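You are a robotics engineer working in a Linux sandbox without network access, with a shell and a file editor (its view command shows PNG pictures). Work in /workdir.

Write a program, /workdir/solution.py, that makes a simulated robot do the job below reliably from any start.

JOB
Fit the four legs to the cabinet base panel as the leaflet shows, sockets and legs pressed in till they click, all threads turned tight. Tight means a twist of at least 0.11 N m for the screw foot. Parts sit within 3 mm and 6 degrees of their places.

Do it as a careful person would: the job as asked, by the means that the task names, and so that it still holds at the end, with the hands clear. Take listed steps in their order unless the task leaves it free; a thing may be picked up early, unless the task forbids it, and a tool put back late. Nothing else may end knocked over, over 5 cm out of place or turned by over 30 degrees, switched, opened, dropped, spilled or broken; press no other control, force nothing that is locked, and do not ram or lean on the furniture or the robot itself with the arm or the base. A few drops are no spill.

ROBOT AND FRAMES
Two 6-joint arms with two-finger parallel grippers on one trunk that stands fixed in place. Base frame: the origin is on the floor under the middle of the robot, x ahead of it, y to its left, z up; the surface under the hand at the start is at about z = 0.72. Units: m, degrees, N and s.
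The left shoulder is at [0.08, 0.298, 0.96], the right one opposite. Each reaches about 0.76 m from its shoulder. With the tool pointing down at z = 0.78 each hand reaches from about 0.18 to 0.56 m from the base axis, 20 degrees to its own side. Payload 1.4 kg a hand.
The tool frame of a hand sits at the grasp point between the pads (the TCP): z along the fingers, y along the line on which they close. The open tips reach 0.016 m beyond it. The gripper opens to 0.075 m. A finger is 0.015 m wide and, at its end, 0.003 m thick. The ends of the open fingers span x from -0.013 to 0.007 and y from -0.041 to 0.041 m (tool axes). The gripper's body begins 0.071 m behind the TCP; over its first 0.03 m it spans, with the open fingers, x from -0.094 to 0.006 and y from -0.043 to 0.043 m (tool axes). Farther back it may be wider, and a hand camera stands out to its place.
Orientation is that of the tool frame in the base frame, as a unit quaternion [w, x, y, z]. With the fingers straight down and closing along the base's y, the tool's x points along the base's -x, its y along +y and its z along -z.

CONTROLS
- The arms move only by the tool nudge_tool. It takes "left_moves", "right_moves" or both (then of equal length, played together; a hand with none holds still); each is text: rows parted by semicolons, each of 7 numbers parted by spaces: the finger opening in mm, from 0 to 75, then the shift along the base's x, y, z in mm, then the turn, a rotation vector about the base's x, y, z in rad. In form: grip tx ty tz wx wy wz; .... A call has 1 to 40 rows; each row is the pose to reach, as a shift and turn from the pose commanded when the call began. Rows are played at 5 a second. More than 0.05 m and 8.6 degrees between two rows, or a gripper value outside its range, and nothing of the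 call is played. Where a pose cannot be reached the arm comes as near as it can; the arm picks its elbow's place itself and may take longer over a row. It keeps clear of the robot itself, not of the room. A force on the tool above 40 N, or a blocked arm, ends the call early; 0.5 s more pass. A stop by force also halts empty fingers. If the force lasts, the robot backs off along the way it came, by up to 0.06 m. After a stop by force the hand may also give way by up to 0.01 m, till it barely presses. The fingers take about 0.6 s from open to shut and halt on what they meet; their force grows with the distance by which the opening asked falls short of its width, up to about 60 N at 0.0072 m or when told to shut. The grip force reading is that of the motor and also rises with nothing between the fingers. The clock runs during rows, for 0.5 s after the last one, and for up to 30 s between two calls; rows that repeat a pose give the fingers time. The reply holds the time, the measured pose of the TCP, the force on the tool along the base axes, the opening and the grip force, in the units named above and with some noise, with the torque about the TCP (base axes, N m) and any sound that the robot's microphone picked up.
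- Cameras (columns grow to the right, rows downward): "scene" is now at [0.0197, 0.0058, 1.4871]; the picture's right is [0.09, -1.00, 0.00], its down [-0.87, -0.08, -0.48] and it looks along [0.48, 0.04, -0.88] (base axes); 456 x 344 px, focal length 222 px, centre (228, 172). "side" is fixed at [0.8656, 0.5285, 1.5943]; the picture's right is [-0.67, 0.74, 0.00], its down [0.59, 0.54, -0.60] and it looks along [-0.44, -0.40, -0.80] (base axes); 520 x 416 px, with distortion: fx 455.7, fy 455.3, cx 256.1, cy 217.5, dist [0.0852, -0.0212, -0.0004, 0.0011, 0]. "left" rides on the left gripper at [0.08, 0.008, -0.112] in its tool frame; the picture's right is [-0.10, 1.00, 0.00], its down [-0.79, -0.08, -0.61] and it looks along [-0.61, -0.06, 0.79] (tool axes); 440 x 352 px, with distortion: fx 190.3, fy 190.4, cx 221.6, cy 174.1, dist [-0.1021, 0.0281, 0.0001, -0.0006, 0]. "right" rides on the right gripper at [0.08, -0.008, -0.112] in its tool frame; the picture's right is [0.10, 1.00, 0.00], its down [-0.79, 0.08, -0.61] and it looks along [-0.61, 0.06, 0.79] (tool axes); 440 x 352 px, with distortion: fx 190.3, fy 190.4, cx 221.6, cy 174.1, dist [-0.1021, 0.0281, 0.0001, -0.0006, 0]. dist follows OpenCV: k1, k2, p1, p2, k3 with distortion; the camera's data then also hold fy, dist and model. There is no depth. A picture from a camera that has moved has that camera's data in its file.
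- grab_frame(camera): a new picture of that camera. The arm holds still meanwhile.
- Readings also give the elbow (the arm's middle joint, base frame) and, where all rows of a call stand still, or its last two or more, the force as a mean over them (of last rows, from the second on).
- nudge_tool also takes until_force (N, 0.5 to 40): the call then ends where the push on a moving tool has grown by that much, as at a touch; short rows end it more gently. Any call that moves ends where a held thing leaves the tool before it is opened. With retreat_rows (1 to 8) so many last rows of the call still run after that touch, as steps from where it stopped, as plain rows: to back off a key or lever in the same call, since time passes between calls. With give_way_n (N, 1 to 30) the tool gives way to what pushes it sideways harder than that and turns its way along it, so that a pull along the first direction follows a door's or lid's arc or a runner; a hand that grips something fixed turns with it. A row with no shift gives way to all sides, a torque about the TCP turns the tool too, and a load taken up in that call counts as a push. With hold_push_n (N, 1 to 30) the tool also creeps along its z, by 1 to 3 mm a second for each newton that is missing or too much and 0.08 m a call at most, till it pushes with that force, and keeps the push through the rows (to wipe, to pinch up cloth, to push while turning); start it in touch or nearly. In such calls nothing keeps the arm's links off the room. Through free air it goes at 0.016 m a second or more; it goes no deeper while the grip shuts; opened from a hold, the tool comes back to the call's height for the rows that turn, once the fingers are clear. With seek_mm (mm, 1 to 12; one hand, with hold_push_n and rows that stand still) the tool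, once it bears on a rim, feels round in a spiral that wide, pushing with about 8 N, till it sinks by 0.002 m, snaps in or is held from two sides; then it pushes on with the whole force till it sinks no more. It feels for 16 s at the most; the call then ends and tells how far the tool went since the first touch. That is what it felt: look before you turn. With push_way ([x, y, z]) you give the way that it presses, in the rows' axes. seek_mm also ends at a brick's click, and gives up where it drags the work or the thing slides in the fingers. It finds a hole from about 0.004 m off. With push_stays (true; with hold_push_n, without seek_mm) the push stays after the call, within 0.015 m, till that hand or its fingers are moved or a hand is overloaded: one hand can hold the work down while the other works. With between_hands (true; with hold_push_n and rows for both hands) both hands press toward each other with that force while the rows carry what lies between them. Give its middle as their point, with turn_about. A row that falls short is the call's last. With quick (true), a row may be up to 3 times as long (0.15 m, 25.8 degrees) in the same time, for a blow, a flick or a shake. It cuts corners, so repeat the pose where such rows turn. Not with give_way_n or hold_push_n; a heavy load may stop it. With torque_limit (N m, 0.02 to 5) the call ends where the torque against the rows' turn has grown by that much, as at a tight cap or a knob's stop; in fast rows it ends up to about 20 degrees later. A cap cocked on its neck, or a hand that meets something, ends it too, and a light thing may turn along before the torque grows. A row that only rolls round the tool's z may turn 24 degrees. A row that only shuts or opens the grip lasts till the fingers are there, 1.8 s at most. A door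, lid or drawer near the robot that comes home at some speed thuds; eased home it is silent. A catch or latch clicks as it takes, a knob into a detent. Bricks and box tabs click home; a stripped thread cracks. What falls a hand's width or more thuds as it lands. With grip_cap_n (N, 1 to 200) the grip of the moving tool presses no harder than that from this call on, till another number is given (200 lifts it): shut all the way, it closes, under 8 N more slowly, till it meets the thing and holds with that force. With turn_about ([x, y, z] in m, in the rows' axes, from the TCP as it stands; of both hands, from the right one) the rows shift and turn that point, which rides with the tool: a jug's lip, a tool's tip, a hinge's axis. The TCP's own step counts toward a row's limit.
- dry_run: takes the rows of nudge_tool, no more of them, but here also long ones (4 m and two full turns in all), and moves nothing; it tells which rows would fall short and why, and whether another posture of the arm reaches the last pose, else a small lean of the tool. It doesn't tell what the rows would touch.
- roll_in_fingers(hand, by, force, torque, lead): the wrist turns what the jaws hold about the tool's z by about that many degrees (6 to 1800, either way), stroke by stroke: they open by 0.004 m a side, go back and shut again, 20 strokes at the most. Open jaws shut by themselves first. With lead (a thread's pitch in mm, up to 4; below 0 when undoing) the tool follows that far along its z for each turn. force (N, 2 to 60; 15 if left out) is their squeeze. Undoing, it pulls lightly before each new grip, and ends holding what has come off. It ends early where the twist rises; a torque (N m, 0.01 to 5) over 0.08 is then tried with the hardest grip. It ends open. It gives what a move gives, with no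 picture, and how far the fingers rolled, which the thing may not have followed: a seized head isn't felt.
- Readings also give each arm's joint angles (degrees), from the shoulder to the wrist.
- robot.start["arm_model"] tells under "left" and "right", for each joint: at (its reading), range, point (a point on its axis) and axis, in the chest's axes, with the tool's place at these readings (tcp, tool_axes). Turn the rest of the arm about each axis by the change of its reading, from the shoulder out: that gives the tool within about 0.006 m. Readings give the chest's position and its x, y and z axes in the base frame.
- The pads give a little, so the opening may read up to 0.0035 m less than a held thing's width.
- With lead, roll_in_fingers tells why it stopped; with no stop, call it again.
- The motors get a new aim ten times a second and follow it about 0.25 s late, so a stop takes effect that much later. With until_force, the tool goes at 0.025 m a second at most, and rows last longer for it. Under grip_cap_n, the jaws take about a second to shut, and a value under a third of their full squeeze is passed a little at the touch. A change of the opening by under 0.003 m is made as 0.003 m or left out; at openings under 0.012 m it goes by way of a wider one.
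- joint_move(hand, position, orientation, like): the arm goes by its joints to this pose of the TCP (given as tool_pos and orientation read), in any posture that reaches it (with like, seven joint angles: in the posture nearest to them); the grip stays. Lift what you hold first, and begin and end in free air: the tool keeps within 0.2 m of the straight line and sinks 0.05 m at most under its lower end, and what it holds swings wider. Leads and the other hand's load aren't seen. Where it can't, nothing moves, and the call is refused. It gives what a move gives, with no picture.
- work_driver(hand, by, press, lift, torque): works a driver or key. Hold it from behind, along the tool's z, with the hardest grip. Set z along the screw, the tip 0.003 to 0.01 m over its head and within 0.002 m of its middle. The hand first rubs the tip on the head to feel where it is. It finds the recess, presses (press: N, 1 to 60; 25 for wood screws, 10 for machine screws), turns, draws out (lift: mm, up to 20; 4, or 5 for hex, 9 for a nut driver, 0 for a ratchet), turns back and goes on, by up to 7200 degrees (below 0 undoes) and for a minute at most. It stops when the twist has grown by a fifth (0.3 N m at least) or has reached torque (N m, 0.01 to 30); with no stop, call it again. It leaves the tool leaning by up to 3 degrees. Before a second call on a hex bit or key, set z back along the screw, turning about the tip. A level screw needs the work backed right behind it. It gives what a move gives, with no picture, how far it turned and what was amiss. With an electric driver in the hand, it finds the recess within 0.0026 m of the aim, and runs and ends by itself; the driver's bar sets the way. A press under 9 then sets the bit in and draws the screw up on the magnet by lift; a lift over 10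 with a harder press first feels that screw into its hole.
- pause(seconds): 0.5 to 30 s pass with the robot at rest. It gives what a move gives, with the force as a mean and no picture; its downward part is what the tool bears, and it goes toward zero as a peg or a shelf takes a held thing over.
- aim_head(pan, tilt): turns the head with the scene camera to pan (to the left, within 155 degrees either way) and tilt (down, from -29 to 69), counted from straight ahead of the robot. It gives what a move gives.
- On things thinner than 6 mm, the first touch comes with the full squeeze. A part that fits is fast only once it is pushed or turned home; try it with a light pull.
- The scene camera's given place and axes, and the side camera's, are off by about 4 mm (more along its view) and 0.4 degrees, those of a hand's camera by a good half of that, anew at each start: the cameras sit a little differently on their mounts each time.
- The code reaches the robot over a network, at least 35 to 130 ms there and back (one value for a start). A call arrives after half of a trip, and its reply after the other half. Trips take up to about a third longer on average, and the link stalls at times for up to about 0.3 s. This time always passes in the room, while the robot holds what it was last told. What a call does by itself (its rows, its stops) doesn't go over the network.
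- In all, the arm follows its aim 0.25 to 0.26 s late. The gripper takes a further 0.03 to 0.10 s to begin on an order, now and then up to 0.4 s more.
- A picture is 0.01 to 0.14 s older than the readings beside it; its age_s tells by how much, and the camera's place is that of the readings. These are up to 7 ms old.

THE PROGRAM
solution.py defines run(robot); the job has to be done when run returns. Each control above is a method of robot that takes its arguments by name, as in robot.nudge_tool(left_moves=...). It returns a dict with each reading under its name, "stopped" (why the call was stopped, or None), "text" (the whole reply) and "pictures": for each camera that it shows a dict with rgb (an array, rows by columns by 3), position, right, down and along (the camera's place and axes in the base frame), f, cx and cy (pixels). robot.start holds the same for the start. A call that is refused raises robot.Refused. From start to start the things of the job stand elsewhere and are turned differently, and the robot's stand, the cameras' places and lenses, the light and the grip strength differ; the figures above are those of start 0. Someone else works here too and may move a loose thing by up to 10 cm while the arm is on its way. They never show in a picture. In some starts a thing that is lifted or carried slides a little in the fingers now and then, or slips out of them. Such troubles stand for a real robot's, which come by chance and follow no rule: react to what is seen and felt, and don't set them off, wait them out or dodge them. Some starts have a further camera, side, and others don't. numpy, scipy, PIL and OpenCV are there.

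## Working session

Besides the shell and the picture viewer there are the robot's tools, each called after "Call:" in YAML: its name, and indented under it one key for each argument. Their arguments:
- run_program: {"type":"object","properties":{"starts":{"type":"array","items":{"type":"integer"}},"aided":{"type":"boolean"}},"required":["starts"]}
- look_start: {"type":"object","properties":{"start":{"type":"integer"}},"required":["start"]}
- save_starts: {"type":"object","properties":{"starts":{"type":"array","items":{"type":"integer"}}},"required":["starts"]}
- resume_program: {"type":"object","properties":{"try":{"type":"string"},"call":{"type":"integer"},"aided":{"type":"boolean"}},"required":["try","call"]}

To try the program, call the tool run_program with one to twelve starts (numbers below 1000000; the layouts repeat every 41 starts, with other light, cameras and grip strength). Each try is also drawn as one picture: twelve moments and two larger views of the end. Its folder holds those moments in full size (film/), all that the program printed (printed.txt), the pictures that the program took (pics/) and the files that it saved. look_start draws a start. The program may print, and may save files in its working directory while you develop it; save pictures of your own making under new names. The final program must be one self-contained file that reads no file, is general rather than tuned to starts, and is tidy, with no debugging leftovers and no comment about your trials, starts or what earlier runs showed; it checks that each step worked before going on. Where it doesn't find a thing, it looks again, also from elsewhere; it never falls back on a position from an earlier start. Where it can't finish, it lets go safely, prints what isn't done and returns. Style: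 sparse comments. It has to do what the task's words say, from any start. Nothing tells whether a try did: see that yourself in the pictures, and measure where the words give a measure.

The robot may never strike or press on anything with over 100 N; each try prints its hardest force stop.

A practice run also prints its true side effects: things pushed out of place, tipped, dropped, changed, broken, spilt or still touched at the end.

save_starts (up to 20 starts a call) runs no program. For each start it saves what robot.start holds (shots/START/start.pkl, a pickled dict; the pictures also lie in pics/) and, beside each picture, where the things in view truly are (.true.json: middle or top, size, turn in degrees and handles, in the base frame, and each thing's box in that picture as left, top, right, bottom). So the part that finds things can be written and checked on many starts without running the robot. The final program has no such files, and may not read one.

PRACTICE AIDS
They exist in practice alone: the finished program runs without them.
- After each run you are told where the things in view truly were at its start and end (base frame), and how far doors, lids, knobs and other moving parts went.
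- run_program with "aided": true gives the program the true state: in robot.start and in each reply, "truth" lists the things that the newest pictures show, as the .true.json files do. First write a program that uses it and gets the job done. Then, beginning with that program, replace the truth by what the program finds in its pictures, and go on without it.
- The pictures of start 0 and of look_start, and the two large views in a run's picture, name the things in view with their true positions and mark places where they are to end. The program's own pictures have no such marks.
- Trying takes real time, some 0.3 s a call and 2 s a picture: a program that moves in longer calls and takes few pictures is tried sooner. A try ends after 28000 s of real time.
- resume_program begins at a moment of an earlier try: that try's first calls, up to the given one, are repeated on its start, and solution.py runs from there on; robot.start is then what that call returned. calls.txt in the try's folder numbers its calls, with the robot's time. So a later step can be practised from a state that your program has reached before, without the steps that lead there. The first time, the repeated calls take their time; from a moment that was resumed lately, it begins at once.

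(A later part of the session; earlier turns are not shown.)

View /workdir/v/a.png

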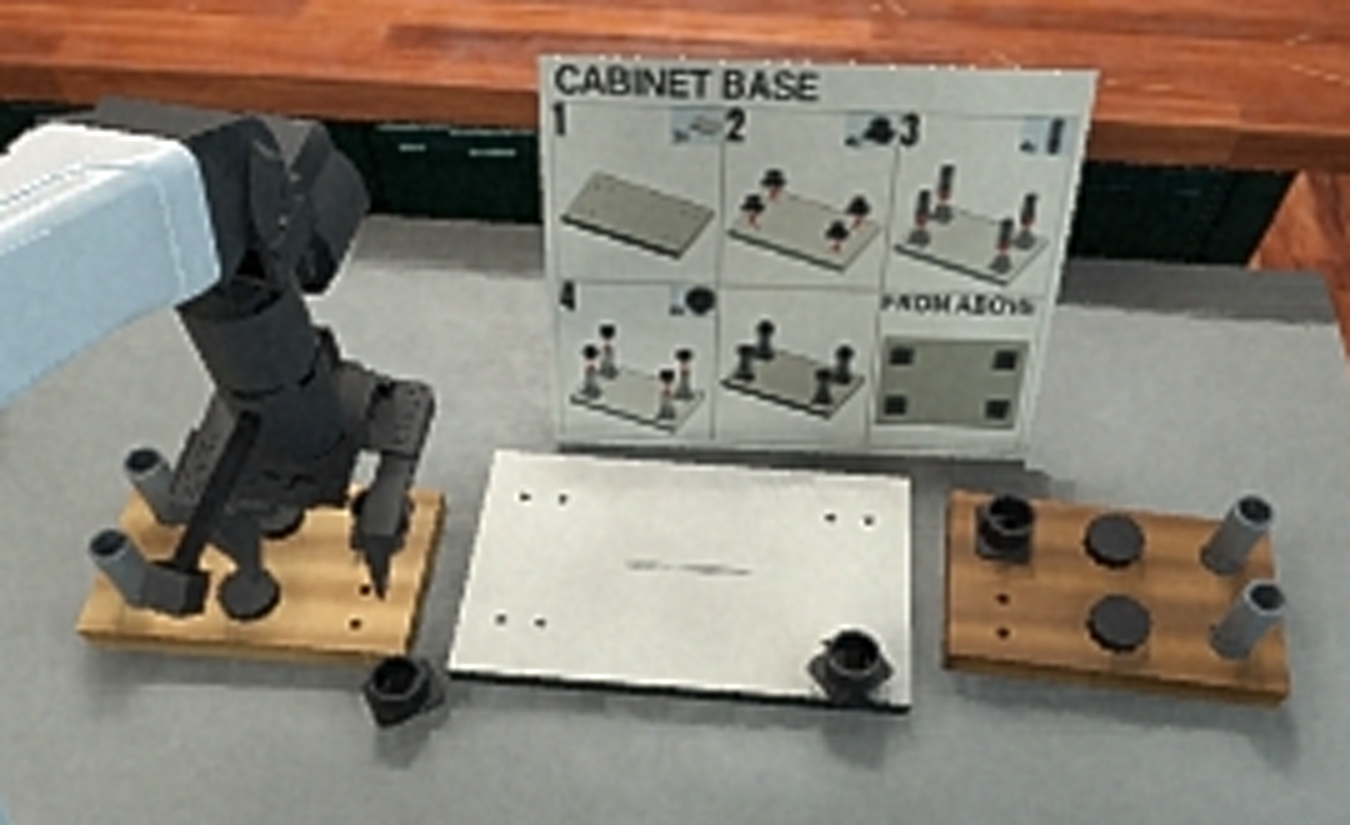

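View /workdir/v/b.png

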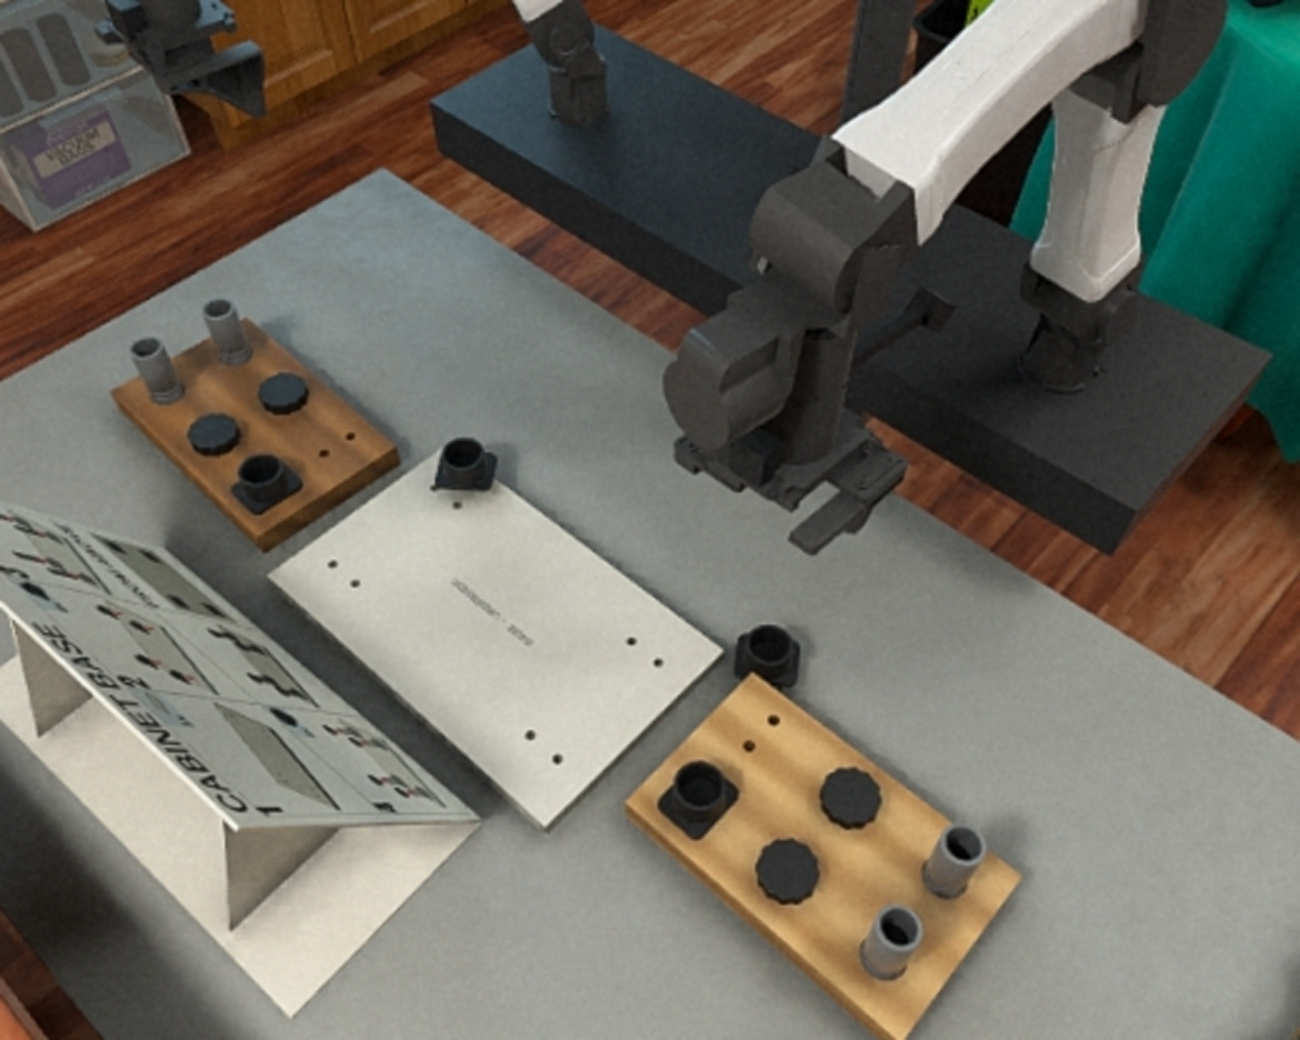

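View /workdir/v/c.png

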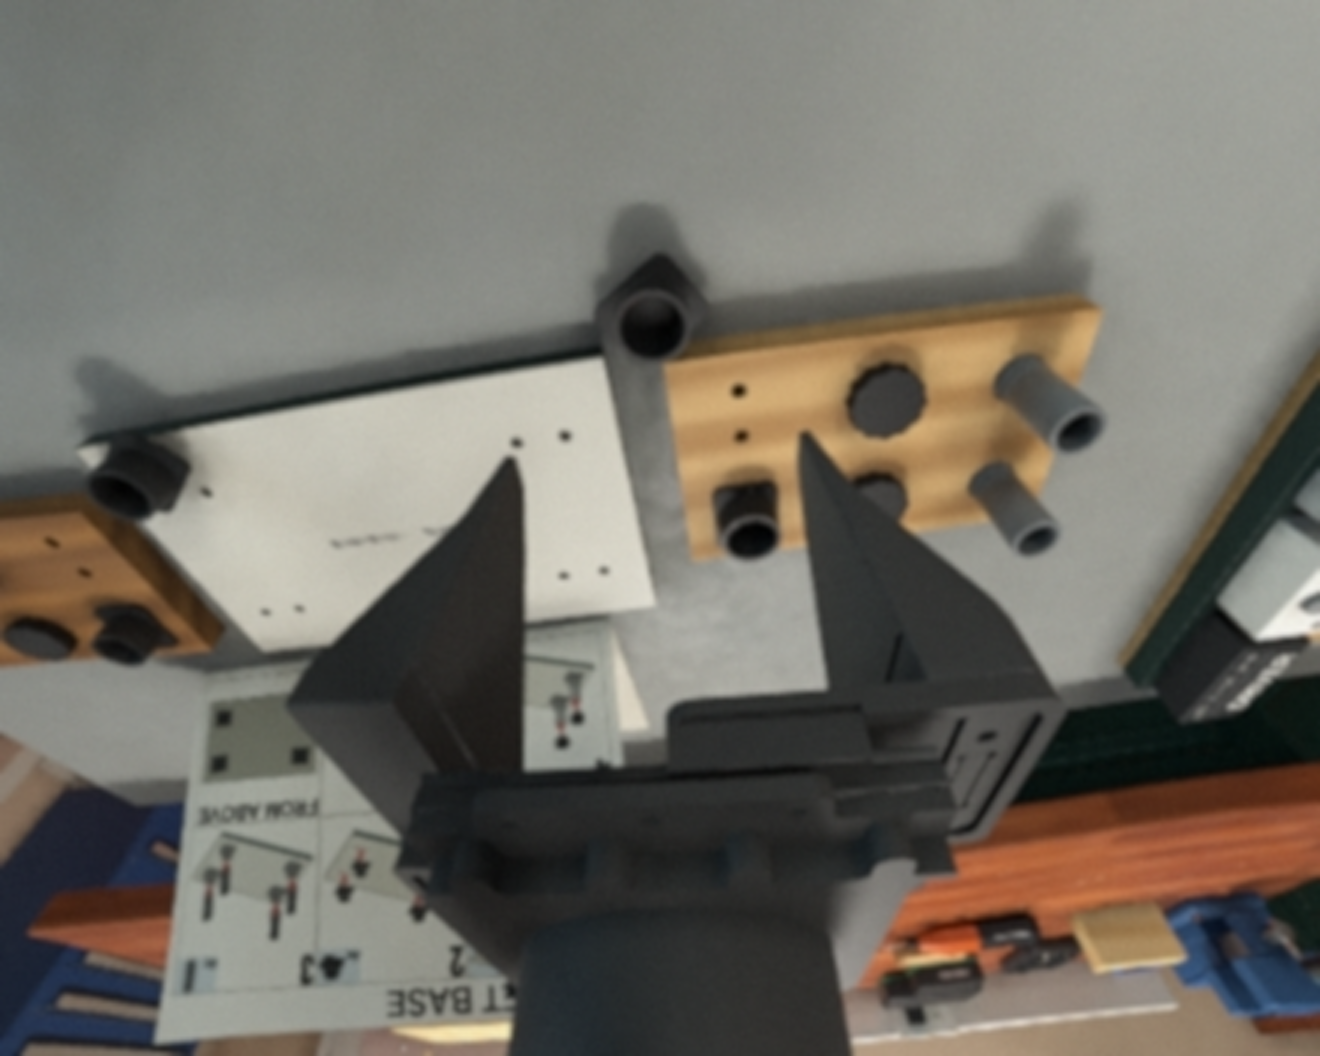

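View /workdir/v/d.png

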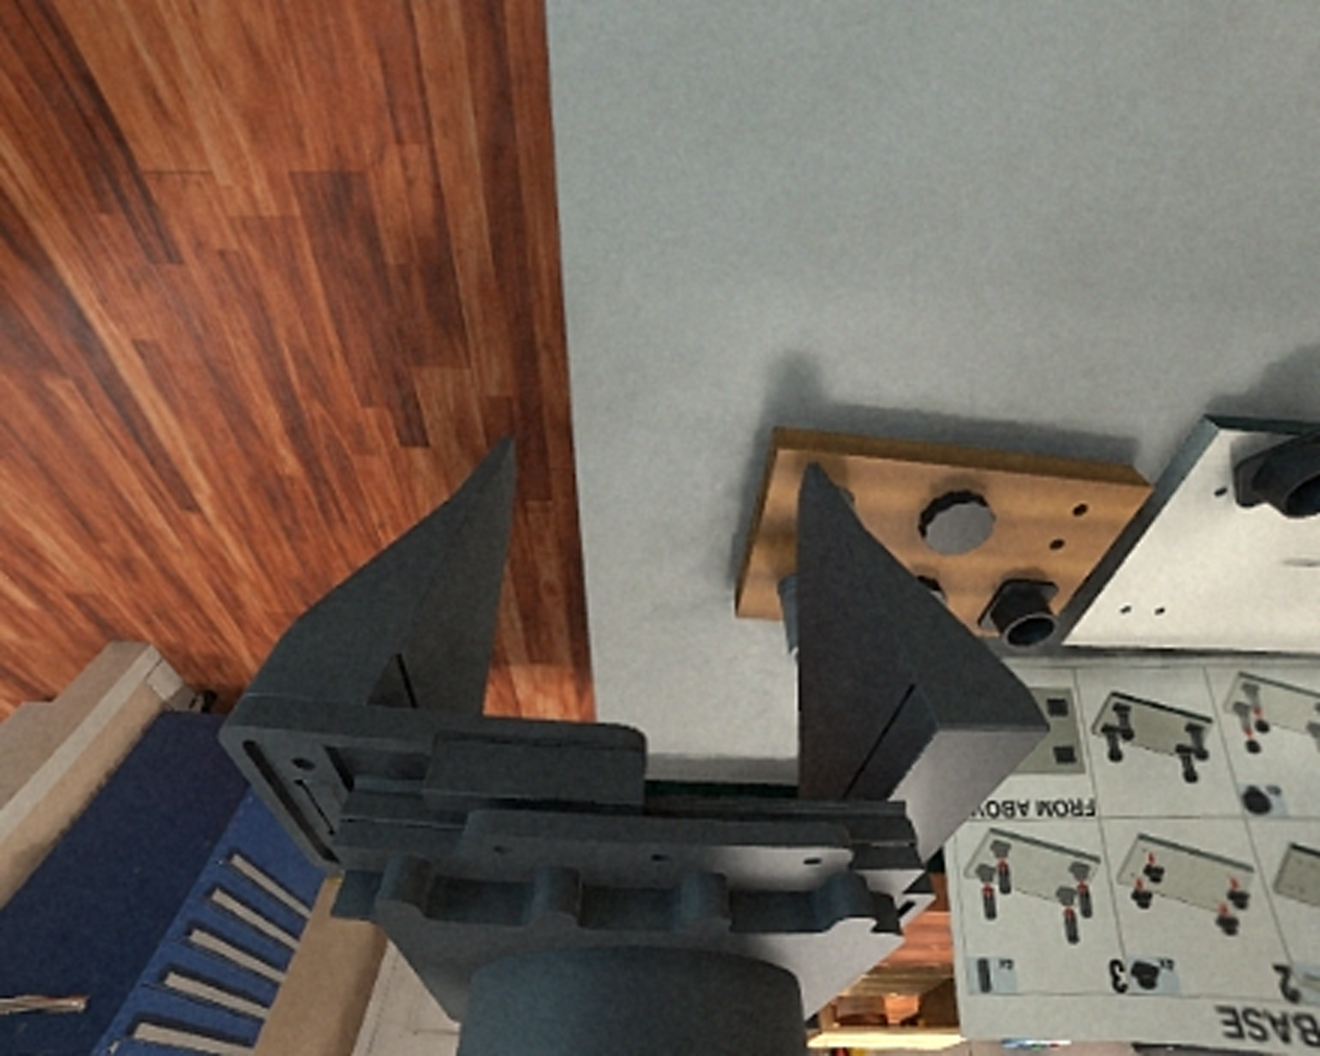

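```bash
cd /workdir; cat > tools/mont.py <<'E'
import sys,cv2,numpy as np
# usage: mont.py out cols scale x0 y0 x1 y1 files...
out=sys.argv[1]; cols=int(sys.argv[2]); s=float(sys.argv[3]); x0,y0,x1,y1=map(int,sys.argv[4:8]); ims=[]
for f in sys.argv[8:]:
    im=cv2.imread(f)
    if im is None: continue
    if x1>0: im=im[y0:y1,x0:x1]
    im=cv2.resize(im,None,fx=s,fy=s,interpolation=cv2.INTER_CUBIC)
    cv2.putText(im,f.replace('/pics','').replace('.png','')[-24:],(2,12),0,0.45,(0,255,255),1); ims.append(im)
h=max(i.shape[0] for i in ims); w=max(i.shape[1] for i in ims)
rows=(len(ims)+cols-1)//cols; M=np.zeros((rows*h,cols*w,3),np.uint8)
for k,i in enumerate(ims): M[(k//cols)*h:(k//cols)*h+i.shape[0],(k%cols)*w:(k%cols)*w+i.shape[1]]=i
cv2.imwrite(out,M)
E
python3 tools/mont.py v/a.png 3 1.6 70 40 390 220 shots/{1,2,3,4,5,6,9,12,16,20,25,34}/pics/000_scene.png
python3 - <<'E'
import json,glob,pickle
from collections import Counter
for s in range(40):
    things={}
    for f in glob.glob(f'/workdir/shots/{s}/pics/*.true.json'):
        for t in json.load(open(f))['things']:
            things[(t['name'],tuple(t['centre']))]=t
    o=[]
    for k in sorted(things):
        t=things[k]
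        if t['name']=='cabinet base panel': o.append(f"P{t['centre'][:2]}{t['yaw']:.0f}")
    for k in sorted(things):
        t=things[k]
        if t['name']=='cabinet leg' and (t['tilt']>0 or abs(t['centre'][2]-.767)>.002): o.append(f"L{t['centre']}y{t['yaw']:.0f}t{t['tilt']}")
        if t['name']=='screw foot' and (t['tilt']>0 or abs(t['centre'][2]-.744)>.002): o.append(f"F{t['centre']}y{t['yaw']:.0f}t{t['tilt']}")
    c=Counter(t['name'] for t in things.values())
    print(s,c['leg socket'],c['cabinet leg'],c['screw foot'],' '.join(o).replace(', ',','))
E
```

```text
0 4 4 4 P[0.54,0.05]-90
1 4 4 4 P[0.54,0.0]-90
2 4 4 4 P[0.423,-0.08]180 L[0.456,0.498,0.736]y-154t90 F[0.572,-0.358,0.737]y-118t56
3 4 4 4 P[0.489,-0.052]-89 L[0.281,-0.477,0.736]y79t90 F[0.563,0.315,0.737]y-102t55
4 4 4 4 P[0.49,-0.05]-90
5 4 4 4 P[0.49,-0.05]-90 L[0.337,0.376,0.736]y91t90 F[0.566,-0.381,0.737]y16t55
6 4 4 4 P[0.49,-0.05]-90 F[0.57,0.323,0.737]y-59t53
7 4 4 4 P[0.491,-0.043]-90 L[0.488,-0.591,0.736]y162t90 F[0.375,-0.546,0.737]y-154t56 F[0.571,0.298,0.737]y14t55
8 4 4 4 P[0.49,-0.05]-90 L[0.423,-0.57,0.736]y-2t90
9 4 4 4 P[0.547,-0.008]-89
10 4 4 4 P[0.54,-0.05]-90 L[0.283,0.276,0.736]y90t90 F[0.625,0.294,0.737]y-100t55
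11 4 4 4 P[0.53,-0.055]-90 F[0.61,-0.377,0.737]y98t55
12 4 4 4 P[0.547,-0.1]-88 L[0.46,0.419,0.736]y25t90 F[0.638,-0.427,0.737]y-155t0
13 4 4 4 P[0.49,0.0]-90
14 4 4 4 P[0.546,-0.107]-92 L[0.338,-0.59,0.736]y-31t90
15 4 4 4 P[0.49,-0.05]-90 L[0.455,0.447,0.763]y-106t0
16 4 4 4 P[0.54,0.05]-90 L[0.538,-0.446,0.763]y-165t0 F[0.623,-0.257,0.737]y-80t56
17 4 4 4 P[0.54,-0.1]-90 L[0.368,0.387,0.736]y72t90
18 4 4 4 P[0.49,0.0]-90 F[0.572,0.332,0.737]y157t55
19 4 4 4 P[0.542,-0.061]-92
20 4 4 4 P[0.473,-0.145]86 L[0.593,0.358,0.736]y-171t90 F[0.571,0.238,0.737]y-128t56
21 4 4 4 P[0.49,-0.1]-90
22 4 4 4 P[0.482,-0.155]-89 L[0.609,0.324,0.736]y-25t90 F[0.562,-0.48,0.737]y-32t56
23 4 4 4 P[0.491,-0.093]-87 L[0.451,-0.636,0.736]y6t90 F[0.568,0.233,0.737]y150t56 F[0.572,-0.472,0.737]y-124t56
24 4 4 4 P[0.54,-0.1]-90 F[0.584,-0.607,0.737]y-174t55
25 4 4 4 P[0.54,0.05]-90 F[0.58,-0.453,0.737]y-169t55
26 4 4 4 P[0.49,-0.1]-90 L[0.312,-0.574,0.736]y-73t90
27 4 4 4 P[0.49,-0.05]-90 L[0.483,0.478,0.736]y172t90 F[0.573,0.319,0.737]y117t56
28 4 4 4 P[0.54,-0.096]-89
29 4 4 4 P[0.54,-0.1]-90 L[0.468,-0.639,0.736]y0t90 F[0.378,-0.556,0.737]y-98t0
30 4 4 4 P[0.542,-0.061]-93 L[0.419,-0.541,0.736]y-144t90
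31 4 4 4 P[0.483,0.004]-90
32 4 4 4 P[0.54,0.0]-90 F[0.621,0.324,0.737]y59t55
33 4 4 4 P[0.54,0.0]-90 L[0.29,0.365,0.736]y116t90
34 4 4 4 P[0.482,-0.165]-89 L[0.549,-0.65,0.736]y110t90
35 4 4 4 P[0.49,-0.05]-90 L[0.655,0.401,0.736]y-9t90
36 4 4 4 P[0.479,-0.048]-90 L[0.63,-0.488,0.736]y124t90
37 4 4 4 P[0.476,-0.059]-94
38 4 4 4 P[0.49,-0.05]-90 L[0.551,-0.541,0.736]y-72t90 F[0.509,0.451,0.737]y70t55
39 4 4 4 P[0.54,-0.1]-90 L[0.663,0.356,0.736]y-81t90
```

View /workdir/v/a.png

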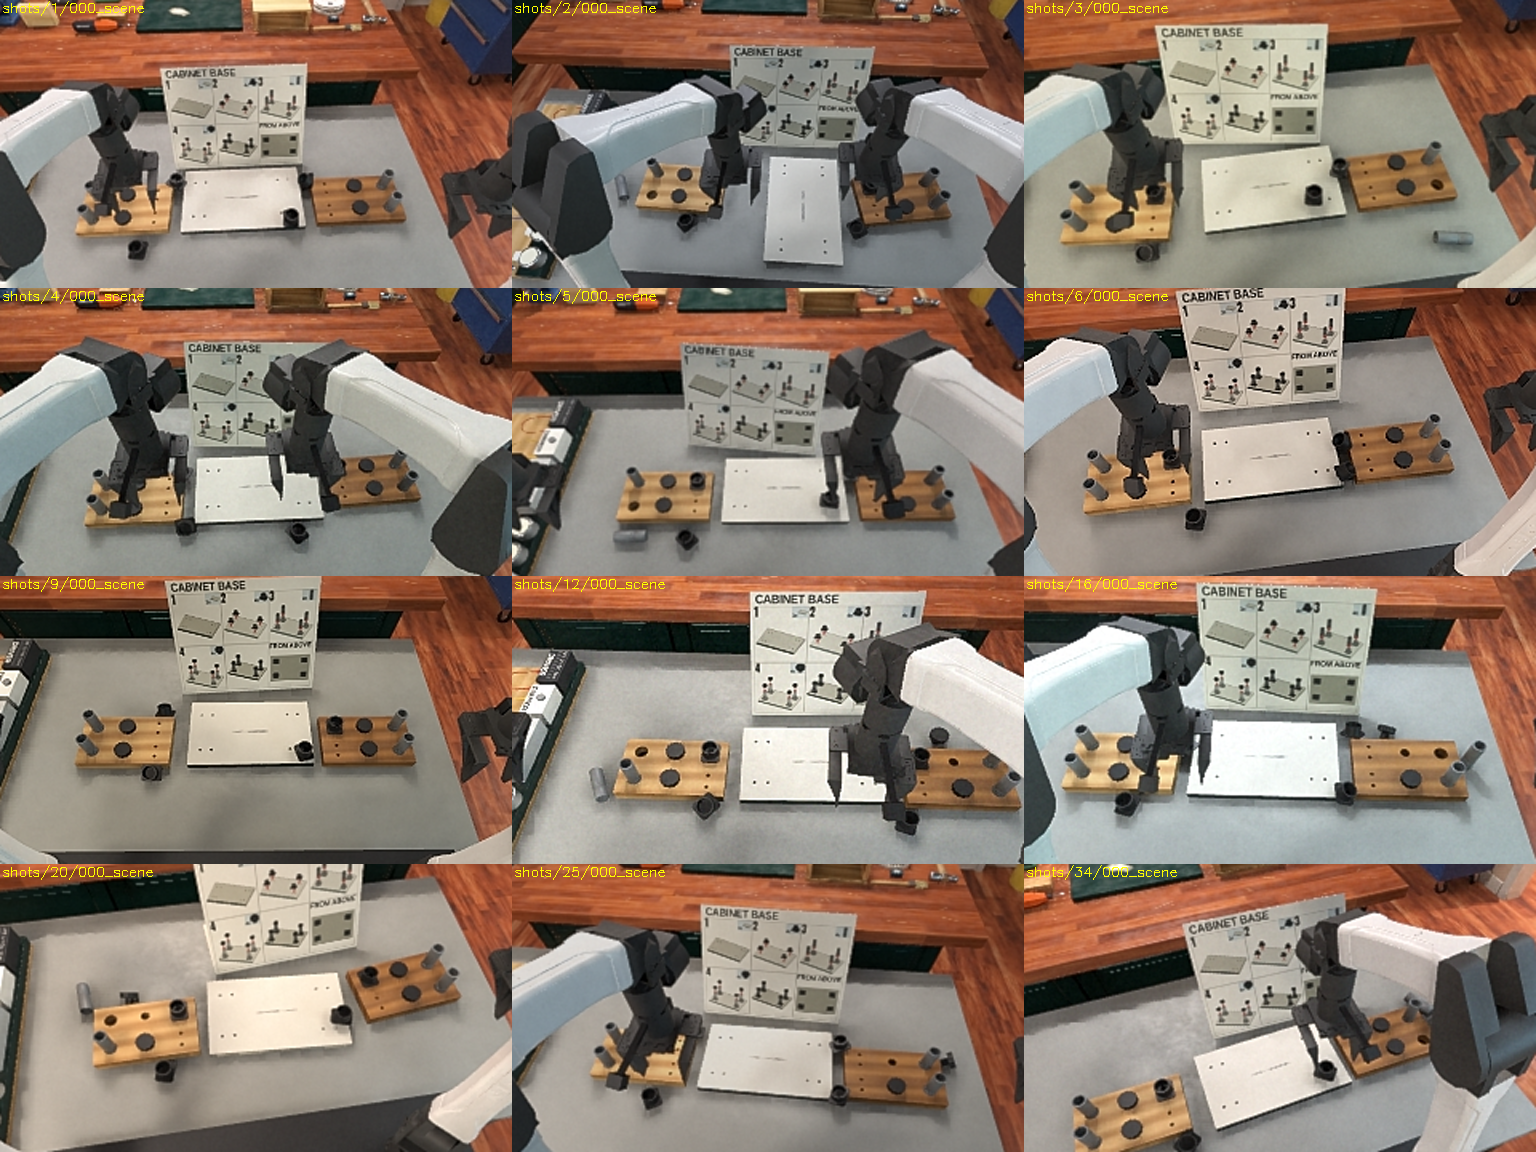

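```bash
cd /workdir; cat > kin.py <<'E'
import numpy as np
from scipy.spatial.transform import Rotation as Rot
def rv(v): return Rot.from_rotvec(v).as_matrix()
def rlog(R): return Rot.from_matrix(R).as_rotvec()
def qmat(q): return Rot.from_quat([q[1],q[2],q[3],q[0]]).as_matrix()
def pose(R,p):
    T=np.eye(4); T[:3,:3]=R; T[:3,3]=p; return T
DOWN=np.diag([-1.,1,-1])
def tool_R(yaw=0,tilt=0,az=0):
    a=np.radians(az)
    return rv(np.radians(tilt)*np.array([np.sin(a),-np.cos(a),0]))@rv([0,0,np.radians(yaw)])@DOWN
class Chain:
    def __init__(s,m,chest):
        k=[0,1,3,4,5,6]
        s.at=np.radians(m['at'])[k]; s.rng=np.radians(m['range'])[k]
        s.pt=np.array(m['point'])[k]+chest; s.ax=np.array(m['axis'])[k]; s.ax/=np.linalg.norm(s.ax,axis=1)[:,None]
        U,_,V=np.linalg.svd(np.array(m['tool_axes']).T)
        s.T0=pose(U@V,np.array(m['tcp'])+chest)
    def fk(s,q,full=False):
        T=np.eye(4); P=[];A=[]
        for i in range(6):
            P.append(T[:3,:3]@s.pt[i]+T[:3,3]); A.append(T[:3,:3]@s.ax[i])
            R=rv(s.ax[i]*(q[i]-s.at[i])); T=T@pose(R,s.pt[i]-R@s.pt[i])
        T=T@s.T0
        return (T,np.array(P),np.array(A)) if full else T
    def ik(s,Tt,q0):
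        q=q0.copy()
        for it in range(60):
            T,P,A=s.fk(q,True)
            e=np.r_[Tt[:3,3]-T[:3,3],0.3*rlog(Tt[:3,:3]@T[:3,:3].T)]
            if np.linalg.norm(e)<1e-5: break
            J=np.vstack([np.cross(A,T[:3,3]-P).T,0.3*A.T])
            d=np.linalg.solve(J.T@J+1e-4*np.eye(6),J.T@e); d*=min(1,0.4/np.abs(d).max())
            q=np.clip(q+d,s.rng[:,0],s.rng[:,1])
        return q,np.linalg.norm(e)
class Rec:
    def __init__(s,robot):
        s.r=robot; s.log=[]; s.last=robot.start; s.log.append(('start',{},robot.start))
    def call(s,name,**k):
        o=getattr(s.r,name)(**k); s.log.append((name,k,o))
        if 'left_tool_pos' in o: s.last=o
        return o
    def T(s,h): return pose(qmat(s.last[h+'_orientation']),s.last[h+'_tool_pos'])
    def move(s,h,Tt,grip=75,hold=0,step=0.04,**k):
        T=s.T(h); d=Tt[:3,3]-T[:3,3]; w=rlog(Tt[:3,:3]@T[:3,:3].T)
        n=int(max(1,np.ceil(np.linalg.norm(d)/step),np.ceil(np.linalg.norm(w)/np.radians(8))))
        fr=[(i+1)/n for i in range(n)]+[1]*hold
        rows=';'.join('%.1f %.2f %.2f %.2f %.5f %.5f %.5f'%(grip,*(d*f*1000),*(w*f)) for f in fr)
        return s.call('nudge_tool',**{h+'_moves':rows},**k)
    def save(s,f='log.pkl'):
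        import pickle; pickle.dump(s.log,open(f,'wb'))
E
python3 - <<'E'
import pickle,numpy as np,sys
sys.path.insert(0,'/workdir')
from kin import *
st=pickle.load(open('/workdir/shots/0/start.pkl','rb'))
c=Chain(st['arm_model']['left'],np.array(st['chest position']))
print(c.fk(c.at))
for z in (0.76,0.845):
  for tilt in (0,10,20,30,45):
    o=[]
    for yaw in (0,45,90,110):
        q=c.at.copy(); ok=[]
        for r in np.arange(0.1,0.8,0.005):
            q1,e=c.ik(pose(tool_R(yaw,tilt,0),[0.06+r,0.3,z]),c.at)
            if e<5e-4: ok.append(r)
        o.append('%d:%.3f-%.3f'%(yaw,min(ok),max(ok)) if ok else '-')
    print(z,tilt,o)
E
cat > solution.py <<'E'
import os,sys,time
import numpy as np
def run(robot):
    print(os.getcwd(),os.listdir('.'),sys.version,[a for a in dir(robot) if a[0]!='_'])
    sys.path.insert(0,'/workdir')
    from kin import Rec,pose,tool_R
    r=Rec(robot)
    o=r.move('right',pose(tool_R(0),[0.25,-0.45,0.98]))
    print(o['text'],list(o), list(o.get('pictures',{})))
    for p,yaw,tilt,az in [((0.45,0.15,0.95),0,15,-20),((0.50,0.10,0.92),0,25,-20),((0.48,0.19,0.85),0,10,-15),((0.48,0.19,0.80),0,10,-15),((0.61,0.19,0.80),0,30,-10),
        ((0.48,0.19,0.85),-45,0,0),((0.48,0.19,0.85),-90,0,0),((0.48,0.19,0.85),45,0,0),((0.48,0.19,0.85),90,0,0),((0.48,0.19,0.85),0,0,0),((0.48,0.19,0.85),0,40,0),((0.48,0.19,0.85),0,25,90),((0.48,0.19,0.85),0,25,-90),
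        ((0.555,0.307,0.84),0,20,0),((0.555,0.307,0.80),0,20,0),((0.475,0.395,0.80),0,0,0),((0.475,0.483,0.85),0,0,0),((0.409,0.262,0.79),0,0,0),((0.409,0.262,0.79),0,45,0),((0.40,0.262,0.79),0,60,0)]:
        T=pose(tool_R(yaw,tilt,az),p)
        if tilt==0 and p[1]>0.45:
            r.move('left',pose(tool_R(0),[0.475,0.395,0.87]))
        if p[0]==0.409 and tilt==0:
            r.move('left',pose(tool_R(0),[0.409,0.262,0.86]))
        t=time.time(); o=r.move('left',T,hold=2); t1=time.time()
        o=r.call('grab_frame',camera='left')
        print(p,yaw,tilt,np.round((r.T('left')[:3,3]-p)*1000,1),r.last['left_contact_force'],r.last['left_joint angles'],round(t1-t,2),round(time.time()-t1,2))
    print(o['text'],list(o))
    r.call('grab_frame',camera='scene')
    r.save()
E
```

```text
[[-0.99999267  0.00131853 -0.00359327  0.3785    ]
 [ 0.00128145  0.9999461   0.01030275  0.2621    ]
 [ 0.00360666  0.01029807 -0.99994047  0.9404    ]
 [ 0.          0.          0.          1.        ]]
0.76 0 ['0:0.100-0.490', '45:0.100-0.500', '90:0.100-0.530', '110:0.105-0.545']
0.76 10 ['0:0.100-0.530', '45:0.100-0.545', '90:0.130-0.575', '110:0.150-0.590']
0.76 20 ['0:0.140-0.575', '45:0.145-0.585', '90:0.175-0.615', '110:0.195-0.630']
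0.76 30 ['0:0.185-0.615', '45:0.195-0.625', '90:0.220-0.655', '110:0.235-0.665']
0.76 45 ['0:0.245-0.675', '45:0.250-0.680', '90:0.265-0.700', '110:0.270-0.710']
0.845 0 ['0:0.100-0.475', '45:0.100-0.485', '90:0.100-0.515', '110:0.100-0.530']
0.845 10 ['0:0.100-0.515', '45:0.100-0.530', '90:0.100-0.560', '110:0.100-0.575']
0.845 20 ['0:0.100-0.560', '45:0.100-0.570', '90:0.100-0.605', '110:0.100-0.620']
0.845 30 ['0:0.100-0.605', '45:0.100-0.615', '90:0.100-0.645', '110:0.100-0.660']
0.845 45 ['0:0.140-0.665', '45:0.100-0.675', '90:0.100-0.700', '110:0.100-0.710']
```

Call:
run_program:
  starts: [0]
  aided: true

```text
start 0: the program ran to its end; ended at 45 s after 44 calls; force stops 0; side effects: none; picture: runs/004_start0/film.png
truly, at the start (base frame, m): cabinet base panel middle [0.54, 0.05, 0.729], turned -90.0 degrees; leg socket middle [0.409, 0.262, 0.739], turned 123.0 degrees; leg socket middle [0.555, 0.307, 0.756], turned 0.0 degrees; leg socket middle [0.59, -0.205, 0.756], turned 177.0 degrees; leg socket middle [0.449, -0.081, 0.757], turned 128.0 degrees; cabinet leg middle [0.475, 0.483, 0.767], turned 0.0 degrees; cabinet leg middle [0.555, 0.483, 0.767], turned 0.0 degrees; cabinet leg middle [0.581, -0.381, 0.767], turned 177.0 degrees; cabinet leg middle [0.501, -0.377, 0.767], turned 177.0 degrees; screw foot middle [0.475, 0.395, 0.744], turned 0.0 degrees; screw foot middle [0.555, 0.395, 0.744], turned 0.0 degrees; screw foot middle [0.586, -0.293, 0.744], turned 177.0 degrees; screw foot middle [0.506, -0.289, 0.744], turned 177.0 degrees; pine parts board middle [0.515, 0.395, 0.733], turned 0.0 degrees; brown parts board middle [0.546, -0.291, 0.733], turned 177.0 degrees
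truly, at the end (base frame, m): cabinet base panel middle [0.54, 0.05, 0.729], turned -90.0 degrees; leg socket middle [0.409, 0.262, 0.739], turned 123.0 degrees; leg socket middle [0.555, 0.307, 0.756], turned 0.0 degrees; leg socket middle [0.59, -0.205, 0.756], turned 177.0 degrees; leg socket middle [0.449, -0.081, 0.757], turned 128.0 degrees; cabinet leg middle [0.475, 0.483, 0.767], turned 0.0 degrees; cabinet leg middle [0.555, 0.483, 0.767], turned 0.0 degrees; cabinet leg middle [0.581, -0.381, 0.767], turned 177.0 degrees; cabinet leg middle [0.501, -0.377, 0.767], turned 177.0 degrees; screw foot middle [0.475, 0.395, 0.744], turned 0.0 degrees; screw foot middle [0.555, 0.395, 0.744], turned 0.0 degrees; screw foot middle [0.586, -0.293, 0.744], turned 177.0 degrees; screw foot middle [0.506, -0.289, 0.744], turned 177.0 degrees; pine parts board middle [0.515, 0.395, 0.733], turned 0.0 degrees; brown parts board middle [0.546, -0.291, 0.733], turned 177.0 degrees
on', 'right_contact_force', 'right_moment', 'right_gripper_width', 'right_grasp_force', 'right_joint angles', 'right_elbow', "right joints allow a turn about the tool's z of", 'chest position', 'chest axes', 'head pan, tilt', 'truth', 'pictures'] []
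(0.45, 0.15, 0.95) 0 15 [ 0.2 -0.8  0. ] [-6.9, 1.6, -2.7] [19.0, 27.7, 0.0, 76.3, 60.8, 89.6, 19.1] 1.08 0.77
(0.5, 0.1, 0.92) 0 25 [0.1 0.2 0. ] [1.6, 0.2, 1.3] [22.8, 34.1, 0.0, 74.9, 46.2, 91.1, 22.2] 0.83 0.46
(0.48, 0.19, 0.85) 0 10 [0.8 1.  1.7] [1.0, -0.3, 1.6] [13.2, 40.1, 0.0, 78.9, 50.6, 90.0, 13.7] 0.94 0.5
(0.48, 0.19, 0.8) 0 10 [-1.1  0.7 -1.1] [-0.6, 1.3, 1.4] [13.3, 44.4, 0.0, 84.1, 41.7, 90.0, 13.5] 0.84 0.35
(0.61, 0.19, 0.8) 0 30 [-0.6 -1.5  0.7] [1.1, -0.1, 0.1] [10.7, 56.2, 0.0, 65.1, 29.2, 90.0, 10.1] 1.1 0.46
(0.48, 0.19, 0.85) -45 0 [ 1.1  0.4 -1.3] [-8.6, 3.1, -0.3] [17.2, 50.3, 0.0, 62.4, 67.0, 89.7, -27.5] 1.39 0.56
(0.48, 0.19, 0.85) -90 0 [-1.  -0.1 -1. ] [3.6, -1.7, 0.5] [20.2, 43.4, 0.0, 74.8, 61.7, 90.0, -69.9] 1.28 0.42
(0.48, 0.19, 0.85) 45 0 [0.3 0.3 0.6] [3.0, -1.0, 0.1] [9.8, 46.7, 0.0, 68.5, 64.9, 89.9, 54.4] 2.5 0.52
(0.48, 0.19, 0.85) 90 0 [-0.4  0.5 -0.5] [2.9, -0.7, -1.3] [8.8, 38.8, 0.0, 82.5, 59.0, 89.9, 98.8] 1.24 0.54
(0.48, 0.19, 0.85) 0 0 [1.1 0.2 1.2] [-5.0, 1.0, -0.3] [13.2, 51.4, 0.0, 60.0, 68.3, 89.7, 13.6] 1.88 0.49
(0.48, 0.19, 0.85) 0 40 [-1.  -1.1 -1.2] [2.0, -0.1, -3.3] [17.7, 20.2, 0.0, 118.6, 2.7, 101.0, 13.8] 1.13 0.46
(0.48, 0.19, 0.85) 0 25 [0.4 0.7 2.1] [3.0, -0.9, 1.2] [21.3, 64.0, 0.0, 39.7, 85.7, 113.5, 22.9] 1.27 0.38
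(0.48, 0.19, 0.85) 0 25 [-0.2  0.1 -0.9] [-2.2, -0.5, -0.7] [4.9, 48.7, 0.0, 68.9, 60.3, 65.4, 5.8] 1.34 0.5
(0.555, 0.307, 0.84) 0 20 [-1.  -0.9 -1.3] [3.7, -0.1, -0.1] [-0.8, 46.1, 0.0, 72.1, 42.0, 89.4, -1.1] 0.99 0.41
(0.555, 0.307, 0.8) 0 20 [1.5 0.2 2.1] [-0.5, -0.4, 1.0] [-0.9, 49.0, 0.0, 75.8, 34.9, 89.4, -1.1] 0.67 0.35
(0.475, 0.395, 0.8) 0 0 [ 0.1 -0.3 -0.9] [-3.8, -1.3, -0.6] [-11.7, 52.5, 0.0, 70.1, 57.3, 90.1, -11.2] 0.92 0.41
(0.475, 0.483, 0.85) 0 0 [-0.1  0.2  1.1] [-4.6, -0.8, -0.2] [-21.7, 57.1, 0.0, 49.4, 73.4, 90.2, -21.7] 1.01 0.36
(0.409, 0.262, 0.79) 0 0 [-0.5 -0.9  1.6] [0.5, 0.2, 0.7] [5.7, 37.8, 0.0, 98.8, 43.2, 90.0, 5.6] 0.8 0.35
(0.409, 0.262, 0.79) 0 45 [ 0.8 -0.3  0.1] [1.3, 0.5, 0.4] [8.2, 16.3, 0.0, 149.0, -30.0, 95.8, 5.9] 1.3 0.53
(0.4, 0.262, 0.79) 0 60 [-0.2 -0.3 -0.1] [1.4, -0.5, -1.9] [10.1, 24.8, 0.0, 162.9, -67.2, 99.0, 5.3] 0.81 0.43
taken ['stopped', 'text', 'taken', 'truth', 'pictures']
```

```bash
cd /workdir; ls runs/004_start0 runs/004_start0/pics | head -30; head -c 2500 runs/004_start0/printed.txt; head -5 runs/004_start0/calls.txt | cut -c1-300; python3 tools/mont.py v/a.png 4 0.9 0 0 440 260 runs/004_start0/pics/0{0[1-9],1,2,3,4}*_left.png
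```

```text
runs/004_start0:
calls.txt
film
film.png
log.pkl
pics
printed.txt
solution.py

runs/004_start0/pics:
000_left.json
000_left.png
000_right.json
000_right.png
000_scene.json
000_scene.png
000_side.json
000_side.png
003_left.json
003_left.png
005_left.json
005_left.png
008_left.json
008_left.png
010_left.json
010_left.png
012_left.json
012_left.png
015_left.json
015_left.png
/workdir/runs/004_start0 ['.link', 'solution.py', 'printed.txt', 'pics'] 3.13.15 (main, Aug  5 2026, 12:25:43) [GCC 15.3.0] ['Refused', 'start']
time_s: 1.3
left_tool_pos: [0.3786, 0.2618, 0.9405]
left_orientation: [-0.002, 0.001, 1.0, 0.005]
left_contact_force: [0.9, 0.2, 0.9]
left_moment: [0.02, 0.04, -0.01]
left_gripper_width: 0.0749
left_grasp_force: 0.0
left_joint angles: [6.2, 21.0, 0.0, 88.6, 70.6, 90.6, 6.2]
left_elbow: [0.1739, 0.2881, 1.206]
right_tool_pos: [0.2509, -0.4509, 0.9799]
right_orientation: [-0.002, 0.001, 1.0, -0.001]
right_contact_force: [4.1, -0.2, 0.9]
right_moment: [-0.04, -0.08, -0.08]
right_gripper_width: 0.0749
right_grasp_force: 0.0
right_joint angles: [-32.6, 1.6, 0.0, 103.1, 75.4, 90.2, -32.4]
right_elbow: [0.0833, -0.315, 1.2242]
right joints allow a turn about the tool's z of: [160.0, -80.0]
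chest position: [-0.0, -0.0, 0.96]
chest axes: [[1.0, 0.0, 0.0], [0.0, 1.0, 0.0], [0.0, 0.0, 1.0]]
head pan, tilt: [5.0, 61.2] ['stopped', 'text', 'time_s', 'left_tool_pos', 'left_orientation', 'left_contact_force', 'left_moment', 'left_gripper_width', 'left_grasp_force', 'left_joint angles', 'left_elbow', 'right_tool_pos', 'right_orientation', 'right_contact_force', 'right_moment', 'right_gripper_width', 'right_grasp_force', 'right_joint angles', 'right_elbow', "right joints allow a turn about the tool's z of", 'chest position', 'chest axes', 'head pan, tilt', 'truth', 'pictures'] []
(0.45, 0.15, 0.95) 0 15 [ 0.2 -0.8  0. ] [-6.9, 1.6, -2.7] [19.0, 27.7, 0.0, 76.3, 60.8, 89.6, 19.1] 1.08 0.77
(0.5, 0.1, 0.92) 0 25 [0.1 0.2 0. ] [1.6, 0.2, 1.3] [22.8, 34.1, 0.0, 74.9, 46.2, 91.1, 22.2] 0.83 0.46
(0.48, 0.19, 0.85) 0 10 [0.8 1.  1.7] [1.0, -0.3, 1.6] [13.2, 40.1, 0.0, 78.9, 50.6, 90.0, 13.7] 0.94 0.5
(0.48, 0.19, 0.8) 0 10 [-1.1  0.7 -1.1] [-0.6, 1.3, 1.4] [13.3, 44.4, 0.0, 84.1, 41.7, 90.0, 13.5] 0.84 0.35
(0.61, 0.19, 0.8) 0 30 [-0.6 -1.5  0.7] [1.1, -0.1, 0.1] [10.7, 56.2, 0.0, 65.1, 29.2, 90.0, 10.1] 1.1 0.46
(0.48, 0.19, 0.85) -45 0 [ 1.1  0.4 -1.3] [-8.6, 3.1, -0.3] [17.2, 50.3, 0.0, 62.4, 67.0, 89.7, -27.5] 1.39 0.56
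(0.48, 0.19, 0.85) -90 0 [-1.  -0.1 -1. ] [3.6, -1.7, 0.5] [20.2, 43.4, 0.0, 74.8, 61.7, 90.0, -69.9] 1.28 0.42
(0.48, 0.19, 0.85) 45 0 [0.3 0.3 0.6] [3.0, -1.0, 0.1] [9.8, 46.7, 0.0, 68.5, 64.9, 89.9, 54.4] 2.5 0.52
(0.48, 0.19, 0.85) 90 0 [-0.4  0.5 -0.5] [2.9, -0.7, -1.3] [8.8, 38.8, 0.0, 82.5, 59.0, 89.9, 98.8] 1.24 0.54
(0.48, 0.19, 0.85) 0 0 [1.1 0.2 1.2] [-5.0, 1.0, -0.3] [13.2, 51.4, 0.0, 60.0, 68.3, 89.7, 131 1.3 s nudge_tool
2 3.0 s nudge_tool
3 3.1 s grab_frame
4 4.4 s nudge_tool
5 4.5 s grab_frame
```

View /workdir/v/a.png

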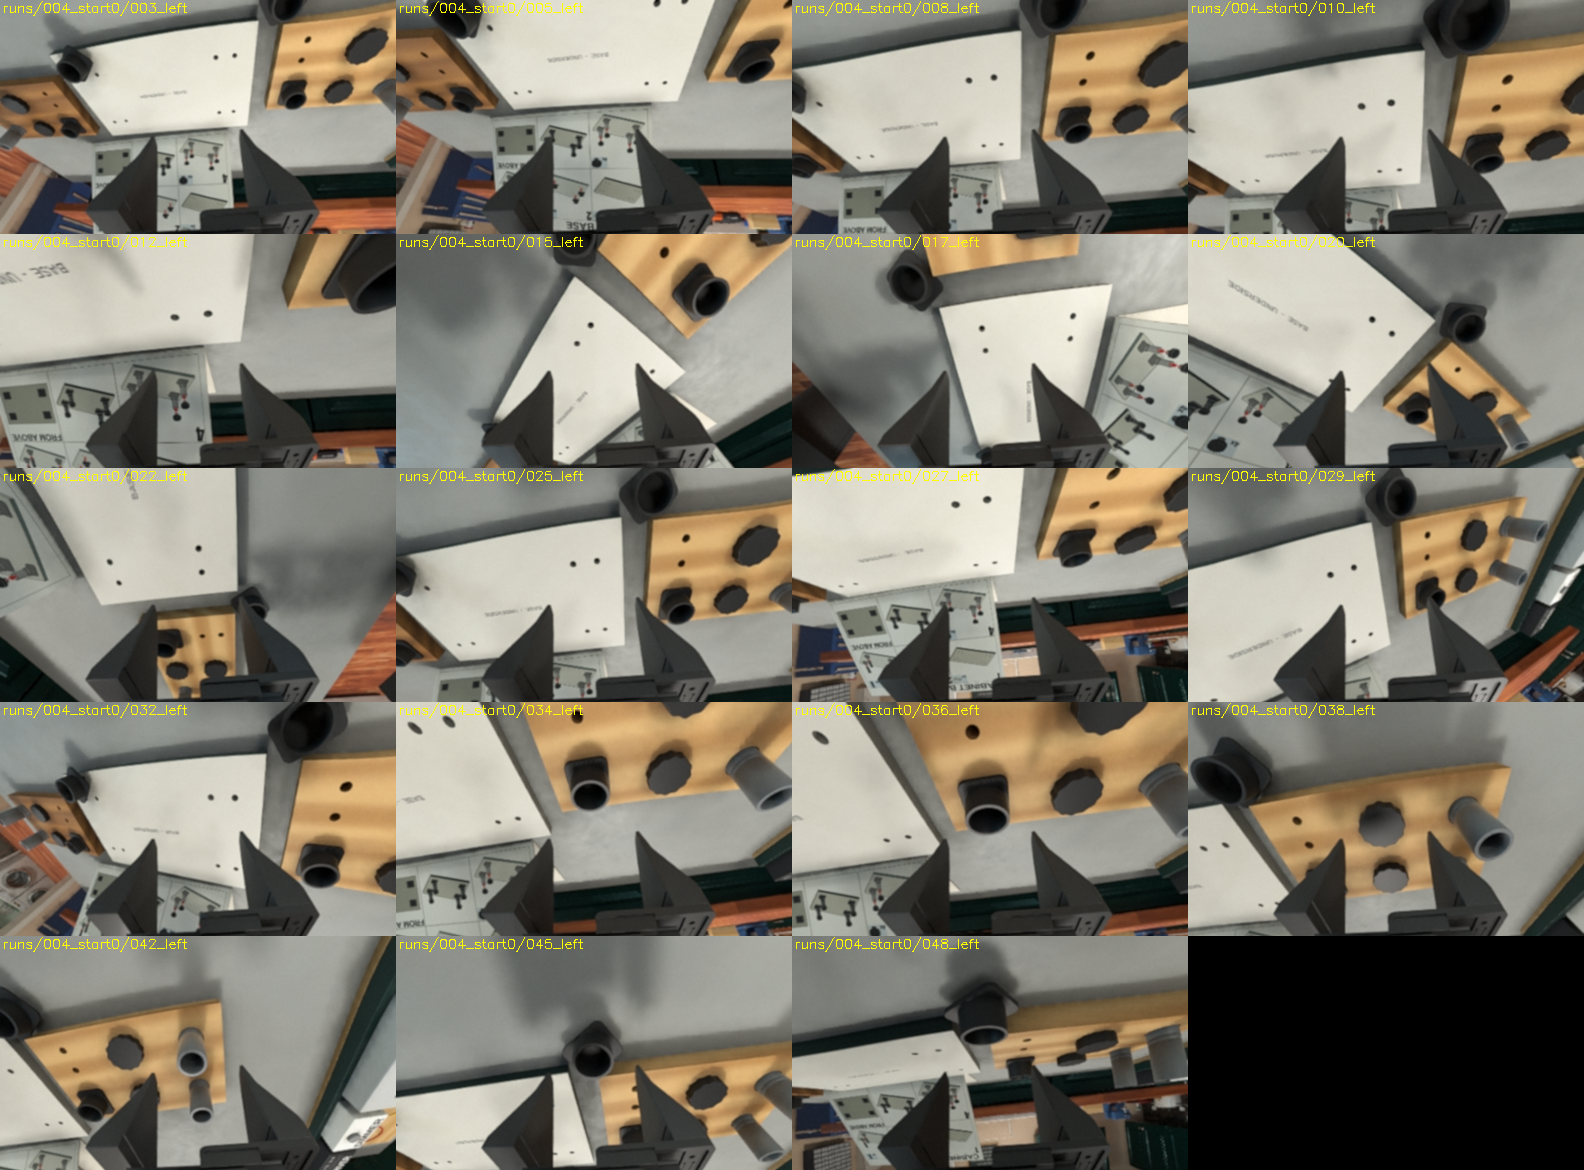

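```bash
cd /workdir; cat > tools/crops.py <<'E'
import sys,cv2,numpy as np
# usage: crops.py out cols size gamma file:cx:cy:half ...
out=sys.argv[1]; cols=int(sys.argv[2]); S=int(sys.argv[3]); g=float(sys.argv[4]); ims=[]
for a in sys.argv[5:]:
    f,cx,cy,h=a.split(':'); cx,cy,h=float(cx),float(cy),float(h)
    im=cv2.imread(f); s=S/(2*h)
    im=cv2.warpAffine(im,np.array([[s,0,-(cx-h)*s],[0,s,-(cy-h)*s]]),(S,S),flags=cv2.INTER_CUBIC)
    ims.append((255*(im/255.)**g).astype(np.uint8))
rows=(len(ims)+cols-1)//cols; M=np.zeros((rows*S,cols*S,3),np.uint8)
for k,i in enumerate(ims): M[(k//cols)*S:(k//cols+1)*S,(k%cols)*S:(k%cols+1)*S]=i
cv2.imwrite(out,M)
E
P=runs/004_start0/pics; python3 tools/crops.py v/a.png 4 380 0.6 $P/048_left.png:212:90:50 $P/045_left.png:218:125:45 $P/036_left.png:217:112:45 $P/036_left.png:318:100:45 $P/034_left.png:400:85:50 $P/038_left.png:322:135:50 $P/042_left.png:212:128:45 $P/048_left.png:350:125:60
```

```text
(no output)
```

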